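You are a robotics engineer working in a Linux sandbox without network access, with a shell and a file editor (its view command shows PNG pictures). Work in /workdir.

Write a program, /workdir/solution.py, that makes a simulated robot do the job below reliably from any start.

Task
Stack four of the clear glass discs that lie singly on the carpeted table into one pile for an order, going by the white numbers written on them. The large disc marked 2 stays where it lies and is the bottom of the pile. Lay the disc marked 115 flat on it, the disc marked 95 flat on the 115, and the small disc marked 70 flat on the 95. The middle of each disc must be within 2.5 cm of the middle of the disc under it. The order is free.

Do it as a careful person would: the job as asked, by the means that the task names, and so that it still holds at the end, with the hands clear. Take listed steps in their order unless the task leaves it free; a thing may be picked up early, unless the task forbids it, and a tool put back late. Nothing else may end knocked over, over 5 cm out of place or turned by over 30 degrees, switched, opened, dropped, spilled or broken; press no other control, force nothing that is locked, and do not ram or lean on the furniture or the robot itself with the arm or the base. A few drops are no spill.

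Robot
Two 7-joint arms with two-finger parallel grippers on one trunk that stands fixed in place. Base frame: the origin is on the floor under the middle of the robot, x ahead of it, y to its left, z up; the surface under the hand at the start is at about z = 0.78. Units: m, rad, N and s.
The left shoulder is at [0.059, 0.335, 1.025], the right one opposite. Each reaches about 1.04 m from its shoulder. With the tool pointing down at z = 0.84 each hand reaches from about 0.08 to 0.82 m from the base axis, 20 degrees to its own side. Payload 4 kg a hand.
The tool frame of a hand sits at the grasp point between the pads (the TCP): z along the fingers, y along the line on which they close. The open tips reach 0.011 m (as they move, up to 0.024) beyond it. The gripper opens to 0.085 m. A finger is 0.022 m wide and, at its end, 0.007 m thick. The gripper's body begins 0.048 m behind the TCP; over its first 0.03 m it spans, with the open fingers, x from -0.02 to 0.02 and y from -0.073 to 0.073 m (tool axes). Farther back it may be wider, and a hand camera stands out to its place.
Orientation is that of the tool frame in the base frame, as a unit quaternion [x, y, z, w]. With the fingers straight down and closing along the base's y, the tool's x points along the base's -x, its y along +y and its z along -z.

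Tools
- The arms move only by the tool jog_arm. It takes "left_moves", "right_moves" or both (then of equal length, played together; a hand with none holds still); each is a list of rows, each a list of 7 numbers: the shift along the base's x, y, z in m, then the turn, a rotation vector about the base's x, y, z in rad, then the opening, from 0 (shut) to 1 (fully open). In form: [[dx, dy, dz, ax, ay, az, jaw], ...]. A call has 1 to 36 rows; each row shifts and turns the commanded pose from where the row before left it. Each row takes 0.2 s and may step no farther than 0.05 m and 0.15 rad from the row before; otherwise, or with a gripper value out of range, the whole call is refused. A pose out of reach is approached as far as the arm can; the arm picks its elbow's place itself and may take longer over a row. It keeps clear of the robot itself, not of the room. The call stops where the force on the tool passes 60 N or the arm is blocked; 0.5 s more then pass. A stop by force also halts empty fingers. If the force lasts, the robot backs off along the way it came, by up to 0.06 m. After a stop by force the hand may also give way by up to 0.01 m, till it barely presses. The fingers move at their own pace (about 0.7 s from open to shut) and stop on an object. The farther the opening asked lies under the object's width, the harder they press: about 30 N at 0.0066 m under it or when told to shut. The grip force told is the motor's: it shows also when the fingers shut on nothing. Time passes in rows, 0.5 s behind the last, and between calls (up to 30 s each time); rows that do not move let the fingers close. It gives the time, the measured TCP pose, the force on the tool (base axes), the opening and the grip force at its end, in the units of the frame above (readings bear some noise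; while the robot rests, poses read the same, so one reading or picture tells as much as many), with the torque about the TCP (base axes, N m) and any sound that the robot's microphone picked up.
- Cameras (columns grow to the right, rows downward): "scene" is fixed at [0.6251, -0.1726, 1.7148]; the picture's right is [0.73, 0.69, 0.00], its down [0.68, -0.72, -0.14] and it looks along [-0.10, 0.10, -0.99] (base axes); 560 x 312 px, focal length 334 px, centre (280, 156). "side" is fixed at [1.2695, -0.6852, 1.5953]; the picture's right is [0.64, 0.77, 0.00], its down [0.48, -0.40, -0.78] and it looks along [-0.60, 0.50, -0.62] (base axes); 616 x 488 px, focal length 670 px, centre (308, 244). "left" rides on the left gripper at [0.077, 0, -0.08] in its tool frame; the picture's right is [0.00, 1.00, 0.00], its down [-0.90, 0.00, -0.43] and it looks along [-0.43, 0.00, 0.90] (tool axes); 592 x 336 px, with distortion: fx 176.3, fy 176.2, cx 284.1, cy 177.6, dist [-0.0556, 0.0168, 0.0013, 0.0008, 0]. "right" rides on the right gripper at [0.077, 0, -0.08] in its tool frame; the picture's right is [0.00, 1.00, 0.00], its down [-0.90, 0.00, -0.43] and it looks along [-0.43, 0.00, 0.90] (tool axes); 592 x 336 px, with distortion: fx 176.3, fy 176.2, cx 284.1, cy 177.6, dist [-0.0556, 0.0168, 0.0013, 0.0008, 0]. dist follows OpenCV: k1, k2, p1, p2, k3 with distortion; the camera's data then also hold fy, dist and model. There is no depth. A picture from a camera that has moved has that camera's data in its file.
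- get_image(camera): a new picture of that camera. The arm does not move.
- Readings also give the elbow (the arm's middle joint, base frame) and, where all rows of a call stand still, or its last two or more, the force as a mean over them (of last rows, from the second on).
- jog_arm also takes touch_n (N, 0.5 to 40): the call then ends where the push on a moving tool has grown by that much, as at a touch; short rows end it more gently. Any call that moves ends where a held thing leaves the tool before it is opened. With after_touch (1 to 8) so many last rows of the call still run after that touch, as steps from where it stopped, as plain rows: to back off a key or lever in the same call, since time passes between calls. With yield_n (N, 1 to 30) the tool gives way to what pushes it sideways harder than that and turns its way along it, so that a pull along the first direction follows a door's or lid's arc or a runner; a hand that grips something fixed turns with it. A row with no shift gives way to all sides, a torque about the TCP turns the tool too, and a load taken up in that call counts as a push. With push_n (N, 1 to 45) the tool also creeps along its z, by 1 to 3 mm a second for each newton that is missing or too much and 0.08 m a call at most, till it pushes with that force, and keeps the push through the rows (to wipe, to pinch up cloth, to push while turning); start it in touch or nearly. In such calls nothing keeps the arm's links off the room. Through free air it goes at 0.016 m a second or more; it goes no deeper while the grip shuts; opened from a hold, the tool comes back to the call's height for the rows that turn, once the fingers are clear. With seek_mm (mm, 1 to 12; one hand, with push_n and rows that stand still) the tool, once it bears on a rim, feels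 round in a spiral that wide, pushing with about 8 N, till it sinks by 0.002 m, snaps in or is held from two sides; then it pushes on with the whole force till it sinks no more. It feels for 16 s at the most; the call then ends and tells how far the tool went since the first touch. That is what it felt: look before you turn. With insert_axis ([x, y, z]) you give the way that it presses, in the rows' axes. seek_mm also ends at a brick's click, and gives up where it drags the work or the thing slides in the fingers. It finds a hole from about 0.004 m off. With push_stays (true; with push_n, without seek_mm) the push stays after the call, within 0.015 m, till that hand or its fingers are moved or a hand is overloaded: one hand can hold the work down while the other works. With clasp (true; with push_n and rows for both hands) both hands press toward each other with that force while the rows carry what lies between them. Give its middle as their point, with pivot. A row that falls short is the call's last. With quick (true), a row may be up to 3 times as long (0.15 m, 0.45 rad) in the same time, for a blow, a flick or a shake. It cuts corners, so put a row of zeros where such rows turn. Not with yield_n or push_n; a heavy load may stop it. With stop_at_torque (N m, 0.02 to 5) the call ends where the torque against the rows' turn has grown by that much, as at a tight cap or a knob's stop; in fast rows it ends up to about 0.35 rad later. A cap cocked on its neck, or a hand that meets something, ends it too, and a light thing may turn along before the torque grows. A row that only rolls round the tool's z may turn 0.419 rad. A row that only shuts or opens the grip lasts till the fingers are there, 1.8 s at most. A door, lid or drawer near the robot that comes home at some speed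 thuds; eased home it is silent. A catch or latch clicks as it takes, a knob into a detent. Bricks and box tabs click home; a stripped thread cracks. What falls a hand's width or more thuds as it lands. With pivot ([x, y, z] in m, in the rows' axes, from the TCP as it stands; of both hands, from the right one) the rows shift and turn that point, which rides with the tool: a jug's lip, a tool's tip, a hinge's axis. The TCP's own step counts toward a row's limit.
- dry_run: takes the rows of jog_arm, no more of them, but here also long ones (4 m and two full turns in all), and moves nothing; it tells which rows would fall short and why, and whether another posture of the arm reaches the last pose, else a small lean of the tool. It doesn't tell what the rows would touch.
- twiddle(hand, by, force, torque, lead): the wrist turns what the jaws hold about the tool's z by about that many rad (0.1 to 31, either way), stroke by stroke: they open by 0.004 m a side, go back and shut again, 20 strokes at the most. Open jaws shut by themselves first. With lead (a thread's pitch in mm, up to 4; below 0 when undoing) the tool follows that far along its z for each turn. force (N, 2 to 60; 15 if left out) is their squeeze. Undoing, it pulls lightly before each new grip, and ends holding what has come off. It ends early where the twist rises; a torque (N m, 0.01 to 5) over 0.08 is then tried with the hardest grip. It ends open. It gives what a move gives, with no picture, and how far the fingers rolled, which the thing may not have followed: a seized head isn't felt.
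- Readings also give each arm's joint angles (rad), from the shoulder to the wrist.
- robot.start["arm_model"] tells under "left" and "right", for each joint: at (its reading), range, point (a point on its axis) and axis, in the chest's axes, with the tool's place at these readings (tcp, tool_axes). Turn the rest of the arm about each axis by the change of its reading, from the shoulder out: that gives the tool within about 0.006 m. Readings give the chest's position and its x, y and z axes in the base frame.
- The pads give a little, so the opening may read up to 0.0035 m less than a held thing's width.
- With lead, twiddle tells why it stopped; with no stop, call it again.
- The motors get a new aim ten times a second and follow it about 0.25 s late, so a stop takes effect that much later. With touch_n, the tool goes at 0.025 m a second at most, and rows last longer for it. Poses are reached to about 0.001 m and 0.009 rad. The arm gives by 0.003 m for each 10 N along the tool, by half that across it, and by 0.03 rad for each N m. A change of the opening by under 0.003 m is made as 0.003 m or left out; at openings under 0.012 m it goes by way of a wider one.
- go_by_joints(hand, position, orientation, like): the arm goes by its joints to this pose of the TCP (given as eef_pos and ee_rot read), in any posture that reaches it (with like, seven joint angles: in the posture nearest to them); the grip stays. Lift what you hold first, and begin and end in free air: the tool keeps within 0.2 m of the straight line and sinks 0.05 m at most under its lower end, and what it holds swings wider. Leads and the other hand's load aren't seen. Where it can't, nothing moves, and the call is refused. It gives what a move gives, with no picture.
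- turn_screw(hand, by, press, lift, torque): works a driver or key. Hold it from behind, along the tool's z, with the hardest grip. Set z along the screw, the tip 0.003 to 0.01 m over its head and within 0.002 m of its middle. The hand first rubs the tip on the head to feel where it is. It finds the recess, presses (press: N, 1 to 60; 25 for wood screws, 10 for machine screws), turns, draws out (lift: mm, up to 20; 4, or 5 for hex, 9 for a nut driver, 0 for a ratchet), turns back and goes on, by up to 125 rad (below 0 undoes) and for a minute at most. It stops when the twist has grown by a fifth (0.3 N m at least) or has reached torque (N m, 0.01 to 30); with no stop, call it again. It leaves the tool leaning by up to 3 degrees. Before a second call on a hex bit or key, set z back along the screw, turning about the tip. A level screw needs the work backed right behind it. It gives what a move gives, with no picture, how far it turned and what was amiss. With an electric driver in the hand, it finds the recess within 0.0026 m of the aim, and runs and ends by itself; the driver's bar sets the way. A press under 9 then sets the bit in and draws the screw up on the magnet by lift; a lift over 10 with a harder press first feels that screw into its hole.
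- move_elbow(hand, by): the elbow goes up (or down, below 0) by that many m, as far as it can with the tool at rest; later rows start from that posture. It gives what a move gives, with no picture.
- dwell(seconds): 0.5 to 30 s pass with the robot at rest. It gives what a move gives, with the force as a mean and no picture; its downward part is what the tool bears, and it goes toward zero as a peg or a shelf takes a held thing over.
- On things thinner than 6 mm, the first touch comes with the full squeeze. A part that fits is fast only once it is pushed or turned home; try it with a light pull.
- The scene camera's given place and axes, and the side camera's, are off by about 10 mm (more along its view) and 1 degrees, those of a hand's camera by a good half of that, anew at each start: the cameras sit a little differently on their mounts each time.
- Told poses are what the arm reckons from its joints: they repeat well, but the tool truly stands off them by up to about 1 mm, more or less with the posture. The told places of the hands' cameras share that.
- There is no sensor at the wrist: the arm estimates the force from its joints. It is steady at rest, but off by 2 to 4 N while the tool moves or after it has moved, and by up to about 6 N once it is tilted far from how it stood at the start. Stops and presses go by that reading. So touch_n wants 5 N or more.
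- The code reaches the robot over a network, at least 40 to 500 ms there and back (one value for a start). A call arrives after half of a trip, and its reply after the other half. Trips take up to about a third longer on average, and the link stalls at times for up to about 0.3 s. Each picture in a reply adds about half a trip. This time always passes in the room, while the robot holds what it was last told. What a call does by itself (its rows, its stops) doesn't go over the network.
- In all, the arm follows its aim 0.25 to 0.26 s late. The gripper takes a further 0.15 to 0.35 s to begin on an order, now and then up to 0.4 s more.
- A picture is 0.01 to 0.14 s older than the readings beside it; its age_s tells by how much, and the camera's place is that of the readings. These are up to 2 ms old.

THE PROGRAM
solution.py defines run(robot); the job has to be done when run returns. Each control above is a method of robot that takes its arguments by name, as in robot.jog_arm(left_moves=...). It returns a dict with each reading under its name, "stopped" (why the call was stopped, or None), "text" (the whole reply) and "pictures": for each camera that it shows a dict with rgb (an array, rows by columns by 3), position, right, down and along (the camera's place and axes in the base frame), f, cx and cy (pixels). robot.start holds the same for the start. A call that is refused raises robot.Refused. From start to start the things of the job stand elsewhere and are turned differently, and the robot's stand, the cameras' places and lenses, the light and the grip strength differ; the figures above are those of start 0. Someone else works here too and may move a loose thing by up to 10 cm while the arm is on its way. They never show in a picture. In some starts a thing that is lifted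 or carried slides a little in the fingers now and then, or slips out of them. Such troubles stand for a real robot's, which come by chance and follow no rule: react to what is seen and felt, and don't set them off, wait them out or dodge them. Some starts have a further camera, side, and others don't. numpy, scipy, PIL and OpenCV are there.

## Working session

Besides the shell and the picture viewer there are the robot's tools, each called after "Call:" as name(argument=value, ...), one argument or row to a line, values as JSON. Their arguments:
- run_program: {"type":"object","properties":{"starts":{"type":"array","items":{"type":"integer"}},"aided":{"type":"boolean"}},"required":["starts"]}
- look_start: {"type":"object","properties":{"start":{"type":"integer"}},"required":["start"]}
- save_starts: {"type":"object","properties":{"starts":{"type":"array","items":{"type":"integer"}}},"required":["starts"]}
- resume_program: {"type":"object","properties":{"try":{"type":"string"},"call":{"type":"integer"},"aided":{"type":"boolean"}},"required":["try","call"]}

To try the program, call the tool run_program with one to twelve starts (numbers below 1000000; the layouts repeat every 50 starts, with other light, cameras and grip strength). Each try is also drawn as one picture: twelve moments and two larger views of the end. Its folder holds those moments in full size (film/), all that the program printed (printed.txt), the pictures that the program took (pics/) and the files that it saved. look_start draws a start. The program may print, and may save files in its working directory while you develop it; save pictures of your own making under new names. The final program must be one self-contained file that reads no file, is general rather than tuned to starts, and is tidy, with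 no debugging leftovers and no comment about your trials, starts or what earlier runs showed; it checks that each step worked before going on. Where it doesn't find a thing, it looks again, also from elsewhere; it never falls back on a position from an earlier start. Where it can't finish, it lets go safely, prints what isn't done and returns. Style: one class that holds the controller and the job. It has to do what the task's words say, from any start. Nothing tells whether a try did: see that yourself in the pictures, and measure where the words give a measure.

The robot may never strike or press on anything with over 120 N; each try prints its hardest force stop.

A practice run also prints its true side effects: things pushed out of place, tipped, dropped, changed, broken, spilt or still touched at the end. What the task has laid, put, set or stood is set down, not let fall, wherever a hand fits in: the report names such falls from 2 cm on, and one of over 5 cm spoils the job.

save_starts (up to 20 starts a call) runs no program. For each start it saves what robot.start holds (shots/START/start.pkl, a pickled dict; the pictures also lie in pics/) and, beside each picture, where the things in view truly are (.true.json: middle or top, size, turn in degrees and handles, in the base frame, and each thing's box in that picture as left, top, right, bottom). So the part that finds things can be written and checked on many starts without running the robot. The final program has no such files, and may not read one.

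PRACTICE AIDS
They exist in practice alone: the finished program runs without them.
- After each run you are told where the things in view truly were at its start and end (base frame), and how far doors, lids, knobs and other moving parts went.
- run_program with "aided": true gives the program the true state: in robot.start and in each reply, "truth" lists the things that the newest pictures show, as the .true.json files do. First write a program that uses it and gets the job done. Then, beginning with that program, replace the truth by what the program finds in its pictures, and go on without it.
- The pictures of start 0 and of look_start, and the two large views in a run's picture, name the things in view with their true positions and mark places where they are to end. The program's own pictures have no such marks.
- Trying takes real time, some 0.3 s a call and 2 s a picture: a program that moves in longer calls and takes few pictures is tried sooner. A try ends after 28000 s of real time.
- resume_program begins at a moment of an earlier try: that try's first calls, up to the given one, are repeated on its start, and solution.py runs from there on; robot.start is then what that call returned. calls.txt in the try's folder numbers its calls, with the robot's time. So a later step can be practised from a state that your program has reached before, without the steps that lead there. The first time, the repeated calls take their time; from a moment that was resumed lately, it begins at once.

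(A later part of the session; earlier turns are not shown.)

Call:
run_program(
  starts=[0],
  aided=true,
)

```text
start 0: the program ran to its end; ended at 594 s after 478 calls; force stops 0; side effects: none; picture: runs/009_start0/film.png
truly, at the start (base frame, m): raw glass disc middle [0.618, -0.301, 0.782], turned -134.0 degrees; raw glass disc middle [0.53, 0.0, 0.782], turned -90.0 degrees; seamed glass disc middle [0.682, 0.129, 0.782], turned 64.0 degrees; seamed glass disc middle [0.798, -0.058, 0.782], turned 0.0 degrees
truly, at the end (base frame, m): raw glass disc middle [0.53, 0.0, 0.787], turned -133.0 degrees; raw glass disc middle [0.53, 0.0, 0.782], turned -90.0 degrees; seamed glass disc middle [0.531, -0.001, 0.792], turned 61.0 degrees; seamed glass disc middle [0.531, 0.0, 0.797], turned 1.0 degrees; curled sandpaper middle [0.821, -0.432, 0.801], its own corners [[0.858, -0.457, 0.83], [0.783, -0.41, 0.83], [0.792, -0.394, 0.81], [0.867, -0.44, 0.809]], 36% lying open; raw glass disc middle [0.87, 0.464, 0.792], turned -10.0 degrees; raw glass disc middle [0.87, 0.467, 0.787], turned -50.0 degrees; raw glass disc middle [0.87, 0.47, 0.782], turned -90.0 degrees
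Stacked; mm off the disc below: 115: 0, 95: 1, 70: 0
s115 c115 s95 c95 c95 c95 c95 c95 s70 c70 t 593.9 pics 56
```

View /workdir/runs/009_start0/film.png

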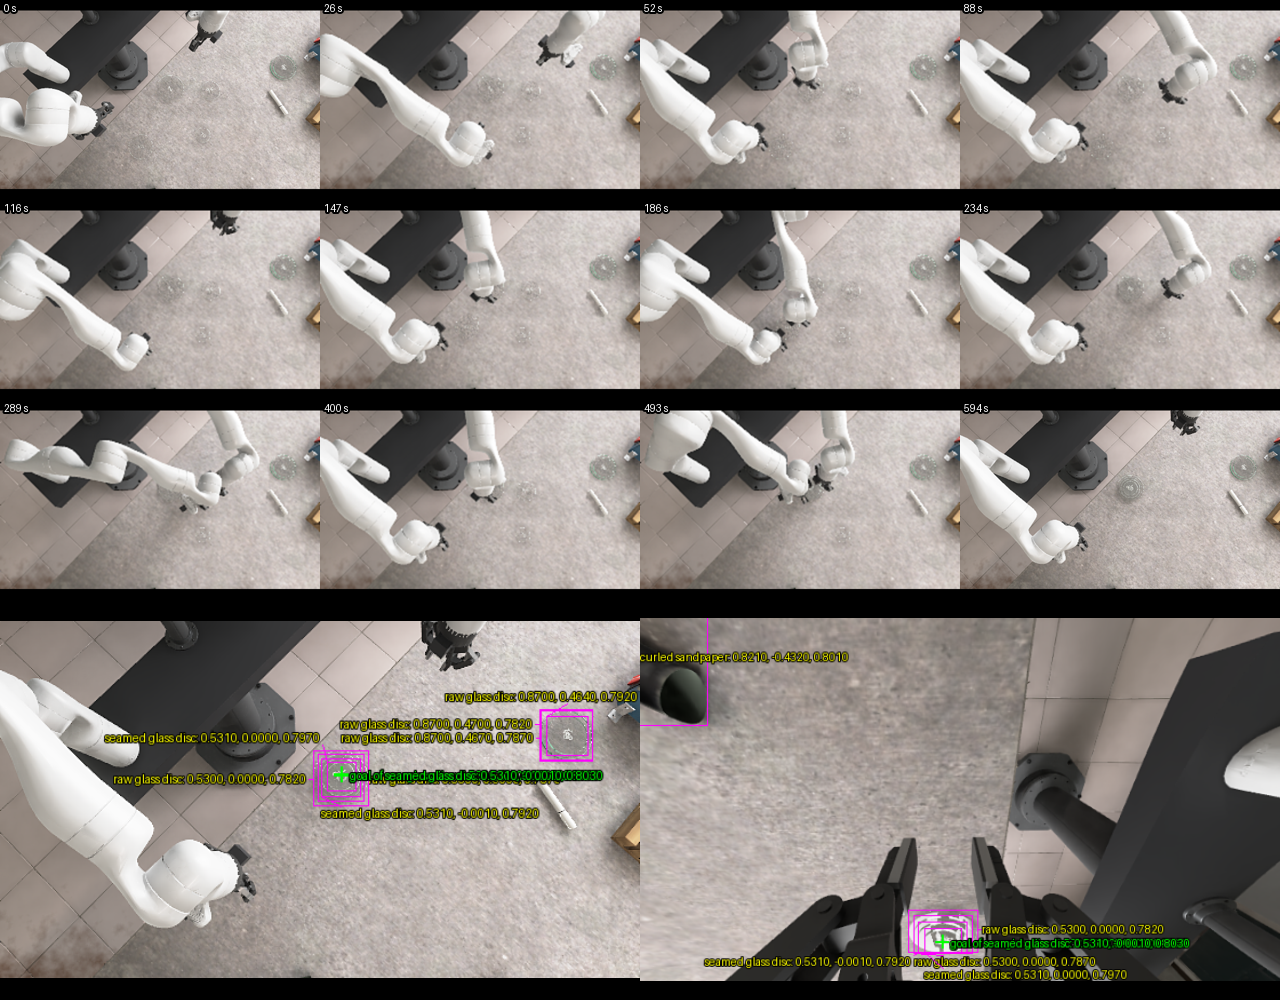

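```bash
cd /workdir && grep -v '  mv' runs/009_start0/log.txt | grep -v travel | cut -c1-200 | head -90
```

```text
[6.8] SWING left [0.6199 0.2197 0.9399] [0.171, 0.702, -0.044, 1.183, 0.033, 1.257, 1.358] None
[12.7] SWING right [ 0.62   -0.2199  0.94  ] [0.178, 0.705, -0.026, 1.175, 0.014, 1.265, 1.374] None
[19.4] SWING left [0.6199 0.2201 0.9399] [0.192, 0.702, 0.005, 1.183, -0.007, 1.258, -0.188] None
[26.0] SWING right [ 0.6204 -0.2201  0.9399] [0.194, 0.702, 0.009, 1.182, -0.01, 1.258, -0.178] None
[32.6] SWING left [0.6201 0.2201 0.9397] [0.213, 0.7, 0.045, 1.187, -0.033, 1.255, -1.735] None
[39.3] SWING right [ 0.6198 -0.2198  0.9399] [0.213, 0.698, 0.042, 1.187, -0.03, 1.255, -1.738] None
[68.1] CAL True (1409, 0.2815657941850387, 0.8942512420156139) [-0.9454  6.2664 -2.2408  1.2118  5.4656 -4.0171] [  5.5722   4.3279 -11.7839   2.8924  -0.0176   7.0596] 2.0
[68.1] RIM 2 view 13 n 14 [0.5303 0.0001 0.7836] hit 0.74 cov 1.00 err [0.3 0.1 1.6] others [0.35, 0.29, 0.25] 2.0
[75.8] RIM 2 view 14 n 1 [ 0.5304 -0.0001  0.7837] hit 1.00 cov 1.00 err [ 0.4 -0.1  1.7] others [0.36] 0.1
[75.8] NUM 2 {'2': 0.85, '115': 0.38, '95': 0.27, '70': 0.45}
[75.8] RIM 115 view 14 n 14 [ 0.6188 -0.3007  0.783 ] hit 0.95 cov 1.00 err [0.8 0.3 1. ] others [0.5, 0.31, 0.28] 2.2
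[82.8] RIM 115 view 15 n 1 [ 0.6188 -0.3007  0.7836] hit 1.00 cov 1.00 err [0.8 0.3 1.6] others [0.5] 0.0
[82.8] NUM 115 {'2': 0.36, '115': 0.79, '95': 0.28, '70': 0.41}
[82.8] RIM 95 view 15 n 14 [0.6825 0.1291 0.784 ] hit 0.86 cov 1.00 err [0.5 0.1 2. ] others [0.54, 0.31, 0.29] 2.0
[89.2] RIM 95 view 16 n 1 [0.6825 0.1289 0.7843] hit 1.00 cov 1.00 err [ 0.5 -0.1  2.3] others [0.38] 0.0
[89.2] NUM 95 {'2': 0.28, '115': 0.24, '95': 0.83, '70': 0.4}
[89.2] RIM 70 view 16 n 14 [ 0.7983 -0.0574  0.785 ] hit 0.89 cov 1.00 err [0.3 0.6 3. ] others [0.4, 0.37, 0.32] 1.9
[96.0] RIM 70 view 17 n 1 [ 0.7987 -0.0569  0.7835] hit 0.96 cov 1.00 err [0.7 1.1 1.5] others [0.33] 0.0
[96.0] NUM 70 {'2': 0.44, '115': 0.37, '95': 0.4, '70': 0.86}
[99.1] RIM 70 view 18 n 1 [ 0.7986 -0.0571  0.7834] hit 0.99 cov 1.00 err [0.6 0.9 1.4] others [0.62, 0.52, 0.39, 0.36, 0.36] 0.1
[103.9] RIM 95 view 19 n 1 [0.6824 0.1289 0.7845] hit 1.00 cov 1.00 err [ 0.4 -0.1  2.5] others [0.44, 0.43, 0.4] 0.1
[108.8] RIM 2 view 20 n 1 [0.5304 0.0009 0.7835] hit 1.00 cov 1.00 err [0.4 0.9 1.5] others [0.34] 0.0
[112.4] RIM 115 view 21 n 1 [ 0.6191 -0.3008  0.7838] hit 1.00 cov 1.00 err [1.1 0.2 1.8] others [0.36, 0.36] 0.1
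[112.4] SLIDE 115 [ 0.6191 -0.3008] [ 0.5724 -0.2091]
[125.4] FELT True [np.float64(3.8)]
[139.5] RIM 70 view 22 n 1 [ 0.7987 -0.057   0.7836] hit 0.99 cov 1.00 err [0.7 1.  1.6] others [0.61, 0.5, 0.38, 0.38, 0.33] 0.1
[144.4] RIM 95 view 23 n 1 [0.6827 0.129  0.7842] hit 1.00 cov 1.00 err [ 0.7 -0.   2.2] others [0.51, 0.46, 0.44] 0.1
[148.2] RIM 2 view 24 n 1 [0.5304 0.     0.7837] hit 1.00 cov 1.00 err [0.4 0.  1.7] others [0.33] 0.1
[153.0] RIM 115 view 25 n 1 [ 0.5775 -0.2122  0.7835] hit 1.00 cov 1.00 err [0.5 0.8 1.5] others [0.42, 0.31] 0.1
[153.0] CARRY 115 [ 0.5775 -0.2122] {'left': array([-0.    ,  0.0734,  0.0243]), 'right': array([-0.    , -0.0734,  0.0243])}
[170.7] FELT True [np.float64(-0.1), np.float64(-0.7)]
[186.4] SPAN -2.2
[199.6] HELD True {'name': 'raw glass disc', 'centre': [0.531, 0.0, 0.791], 'size': [0.115, 0.115, 0.005], 'yaw': -132.0, 'tilt': 0, 'foot_top_z': [0.788, 0.794]} drop [0.5304 0.    ]
[199.6] SPAN -2.5
[205.6] FELT True [np.float64(4.7), np.float64(5.8)]
[214.3] RIM 70 view 27 n 1 [ 0.7988 -0.057   0.7836] hit 0.97 cov 1.00 err [0.8 1.  1.6] others [0.65, 0.5, 0.43, 0.42, 0.31] 0.2
[219.2] RIM 2 view 28 n 1 [0.5305 0.0002 0.7835] hit 1.00 cov 1.00 err [0.5 0.2 1.5] others [0.33] 0.1
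[219.2] RIM 115 view 28 n 1 [0.5307 0.0005 0.7892] hit 1.00 cov 1.00 err [0.7 0.5 2.2] others [0.38, 0.36] 0.1
[223.1] RIM 95 view 29 n 1 [0.6825 0.129  0.7843] hit 1.00 cov 1.00 err [ 0.5 -0.   2.3] others [0.66, 0.56, 0.52] 0.1
[223.1] SLIDE 95 [0.6825 0.129 ] [0.6624 0.0902]
[237.2] FELT True [np.float64(4.4)]
[247.9] RIM 70 view 30 n 1 [ 0.7987 -0.0574  0.7835] hit 0.99 cov 1.00 err [0.7 0.6 1.5] others [0.65, 0.67, 0.35, 0.32, 0.31] 0.2
[252.2] RIM 2 view 31 n 1 [0.5305 0.0001 0.7838] hit 1.00 cov 1.00 err [0.5 0.1 1.8] others [0.4] 0.1
[252.2] RIM 115 view 31 n 1 [0.5307 0.0003 0.7895] hit 1.00 cov 1.00 err [0.7 0.3 2.5] others [0.63, 0.5] 0.1
[255.9] RIM 95 view 32 n 1 [0.6642 0.0923 0.784 ] hit 1.00 cov 1.00 err [0.2 0.3 2. ] others [0.61, 0.53, 0.44] 0.1
[255.9] CARRY 95 [0.6642 0.0923] {'left': array([0.0109, 0.0618, 0.0243]), 'right': array([-0.0109, -0.0618,  0.0243])}
[272.6] FELT True [np.float64(0.0), np.float64(-0.8)]
[287.5] SPAN -17.8
[288.6] HELD False {'name': 'seamed glass disc', 'centre': [0.666, 0.1, 0.782], 'size': [0.095, 0.095, 0.005], 'yaw': 64.0, 'tilt': 0, 'foot_top_z': [0.78, 0.785]} drop [0.5307 0.0003]
[288.6] SPAN -17.8
[296.4] RIM 70 view 34 n 1 [ 0.7988 -0.057   0.7835] hit 0.99 cov 1.00 err [0.8 1.  1.5] others [0.65, 0.41, 0.36, 0.36, 0.35] 0.2
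[301.3] RIM 2 view 35 n 1 [ 0.5302 -0.      0.7836] hit 1.00 cov 1.00 err [ 0.2 -0.   1.6] others [0.33] 0.0
[301.3] RIM 115 view 35 n 1 [0.5305 0.0002 0.7893] hit 1.00 cov 1.00 err [0.5 0.2 2.3] others [0.95, 0.38] 0.1
[305.0] RIM 95 view 36 n 1 [0.6669 0.1101 0.7842] hit 1.00 cov 1.00 err [0.9 0.1 2.2] others [0.44, 0.42, 0.38] 0.1
[305.0] CARRY 95 [0.6669 0.1101] {'left': array([0.0215, 0.059 , 0.0243]), 'right': array([-0.0215, -0.059 ,  0.0243])}
[321.4] FELT True [np.float64(-0.0), np.float64(-0.8)]
[334.7] SPAN -16.1
[335.8] HELD False {'name': 'seamed glass disc', 'centre': [0.67, 0.115, 0.782], 'size': [0.095, 0.095, 0.005], 'yaw': 62.0, 'tilt': 0, 'foot_top_z': [0.78, 0.785]} drop [0.5305 0.0002]
[335.8] SPAN -16.2
[344.3] RIM 70 view 38 n 1 [ 0.7988 -0.0566  0.7834] hit 0.99 cov 1.00 err [0.8 1.4 1.4] others [0.61, 0.5, 0.38, 0.32, 0.31] 0.2
[347.9] RIM 2 view 39 n 1 [0.5305 0.0007 0.7833] hit 1.00 cov 1.00 err [0.5 0.7 1.3] others [0.44] 0.1
[347.9] RIM 115 view 39 n 1 [0.5308 0.0009 0.7891] hit 1.00 cov 1.00 err [0.8 0.9 2.1] others [0.46, 0.39] 0.1
[352.8] RIM 95 view 40 n 1 [0.6724 0.1232 0.7843] hit 1.00 cov 1.00 err [0.4 0.2 2.3] others [0.56, 0.54, 0.4] 0.1
[352.8] CARRY 95 [0.6724 0.1232] {'left': array([0.0215, 0.059 , 0.0243]), 'right': array([-0.0215, -0.059 ,  0.0243])}
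[371.0] FELT True [np.float64(-0.3), np.float64(-0.6)]
[385.9] SPAN -9.6
[387.0] HELD False {'name': 'seamed glass disc', 'centre': [0.672, 0.12, 0.782], 'size': [0.095, 0.095, 0.005], 'yaw': 61.0, 'tilt': 0, 'foot_top_z': [0.78, 0.785]} drop [0.5308 0.0009]
[387.0] SPAN -9.5
[395.8] RIM 70 view 42 n 1 [ 0.7988 -0.0569  0.7831] hit 1.00 cov 1.00 err [0.8 1.1 1.1] others [0.64, 0.45, 0.39, 0.42, 0.33] 0.2
[400.7] RIM 2 view 43 n 1 [ 0.5304 -0.0001  0.7839] hit 0.99 cov 1.00 err [ 0.4 -0.1  1.9] others [0.48] 0.0
[400.7] RIM 115 view 43 n 1 [0.5306 0.0001 0.7896] hit 1.00 cov 1.00 err [0.6 0.1 2.6] others [0.95, 0.9] 0.1
[404.5] RIM 95 view 44 n 1 [0.6688 0.1118 0.7844] hit 1.00 cov 1.00 err [ 0.8 -0.2  2.4] others [0.64, 0.57, 0.55] 0.1
[404.5] CARRY 95 [0.6688 0.1118] {'left': array([0.0215, 0.059 , 0.0243]), 'right': array([-0.0215, -0.059 ,  0.0243])}
[420.6] FELT True [np.float64(-0.2), np.float64(-0.8)]
[433.7] SPAN -15.7
[434.8] HELD False {'name': 'seamed glass disc', 'centre': [0.671, 0.118, 0.782], 'size': [0.095, 0.095, 0.005], 'yaw': 61.0, 'tilt': 0, 'foot_top_z': [0.78, 0.785]} drop [0.5306 0.0001]
[434.8] SPAN -15.6
[442.9] RIM 70 view 46 n 1 [ 0.7988 -0.0572  0.7836] hit 0.99 cov 1.00 err [0.8 0.8 1.6] others [0.58, 0.45, 0.33, 0.33, 0.31] 0.2
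[447.0] RIM 2 view 47 n 1 [0.5307 0.0008 0.7833] hit 1.00 cov 1.00 err [0.7 0.8 1.3] others [0.32] 0.0
[447.0] RIM 115 view 47 n 1 [0.5309 0.001  0.789 ] hit 1.00 cov 1.00 err [0.9 1.  2. ] others [0.46, 0.4] 0.1
[451.9] RIM 95 view 48 n 1 [0.6759 0.129  0.7842] hit 1.00 cov 1.00 err [-0.1 -0.   2.2] others [0.57, 0.56, 0.38] 0.1
[451.9] CARRY 95 [0.6759 0.129 ] {'left': array([0.0215, 0.059 , 0.0243]), 'right': array([-0.0215, -0.059 ,  0.0243])}
[468.7] FELT True [np.float64(-0.2), np.float64(-0.9)]
[483.4] SPAN -2.2
[495.9] HELD True {'name': 'seamed glass disc', 'centre': [0.532, 0.0, 0.795], 'size': [0.095, 0.095, 0.005], 'yaw': 61.0, 'tilt': 3, 'foot_top_z': [0.789, 0.801]} drop [0.5309 0.001 ]
[495.9] SPAN -2.4
[501.9] FELT True [np.float64(11.7), np.float64(9.8)]
[510.9] RIM 2 view 50 n 1 [ 0.5303 -0.      0.7837] hit 1.00 cov 1.00 err [ 0.3 -0.   1.7] others [0.3] 0.1
[510.9] RIM 115 view 50 n 1 [0.5306 0.0001 0.7894] hit 1.00 cov 1.00 err [0.6 0.1 2.4] others [0.43, 0.31] 0.1
[510.9] RIM 95 view 50 n 1 [ 0.531  -0.0005  0.794 ] hit 1.00 cov 1.00 err [-0.   0.5  2. ] others [0.38, 0.32, 0.31] 0.1
```

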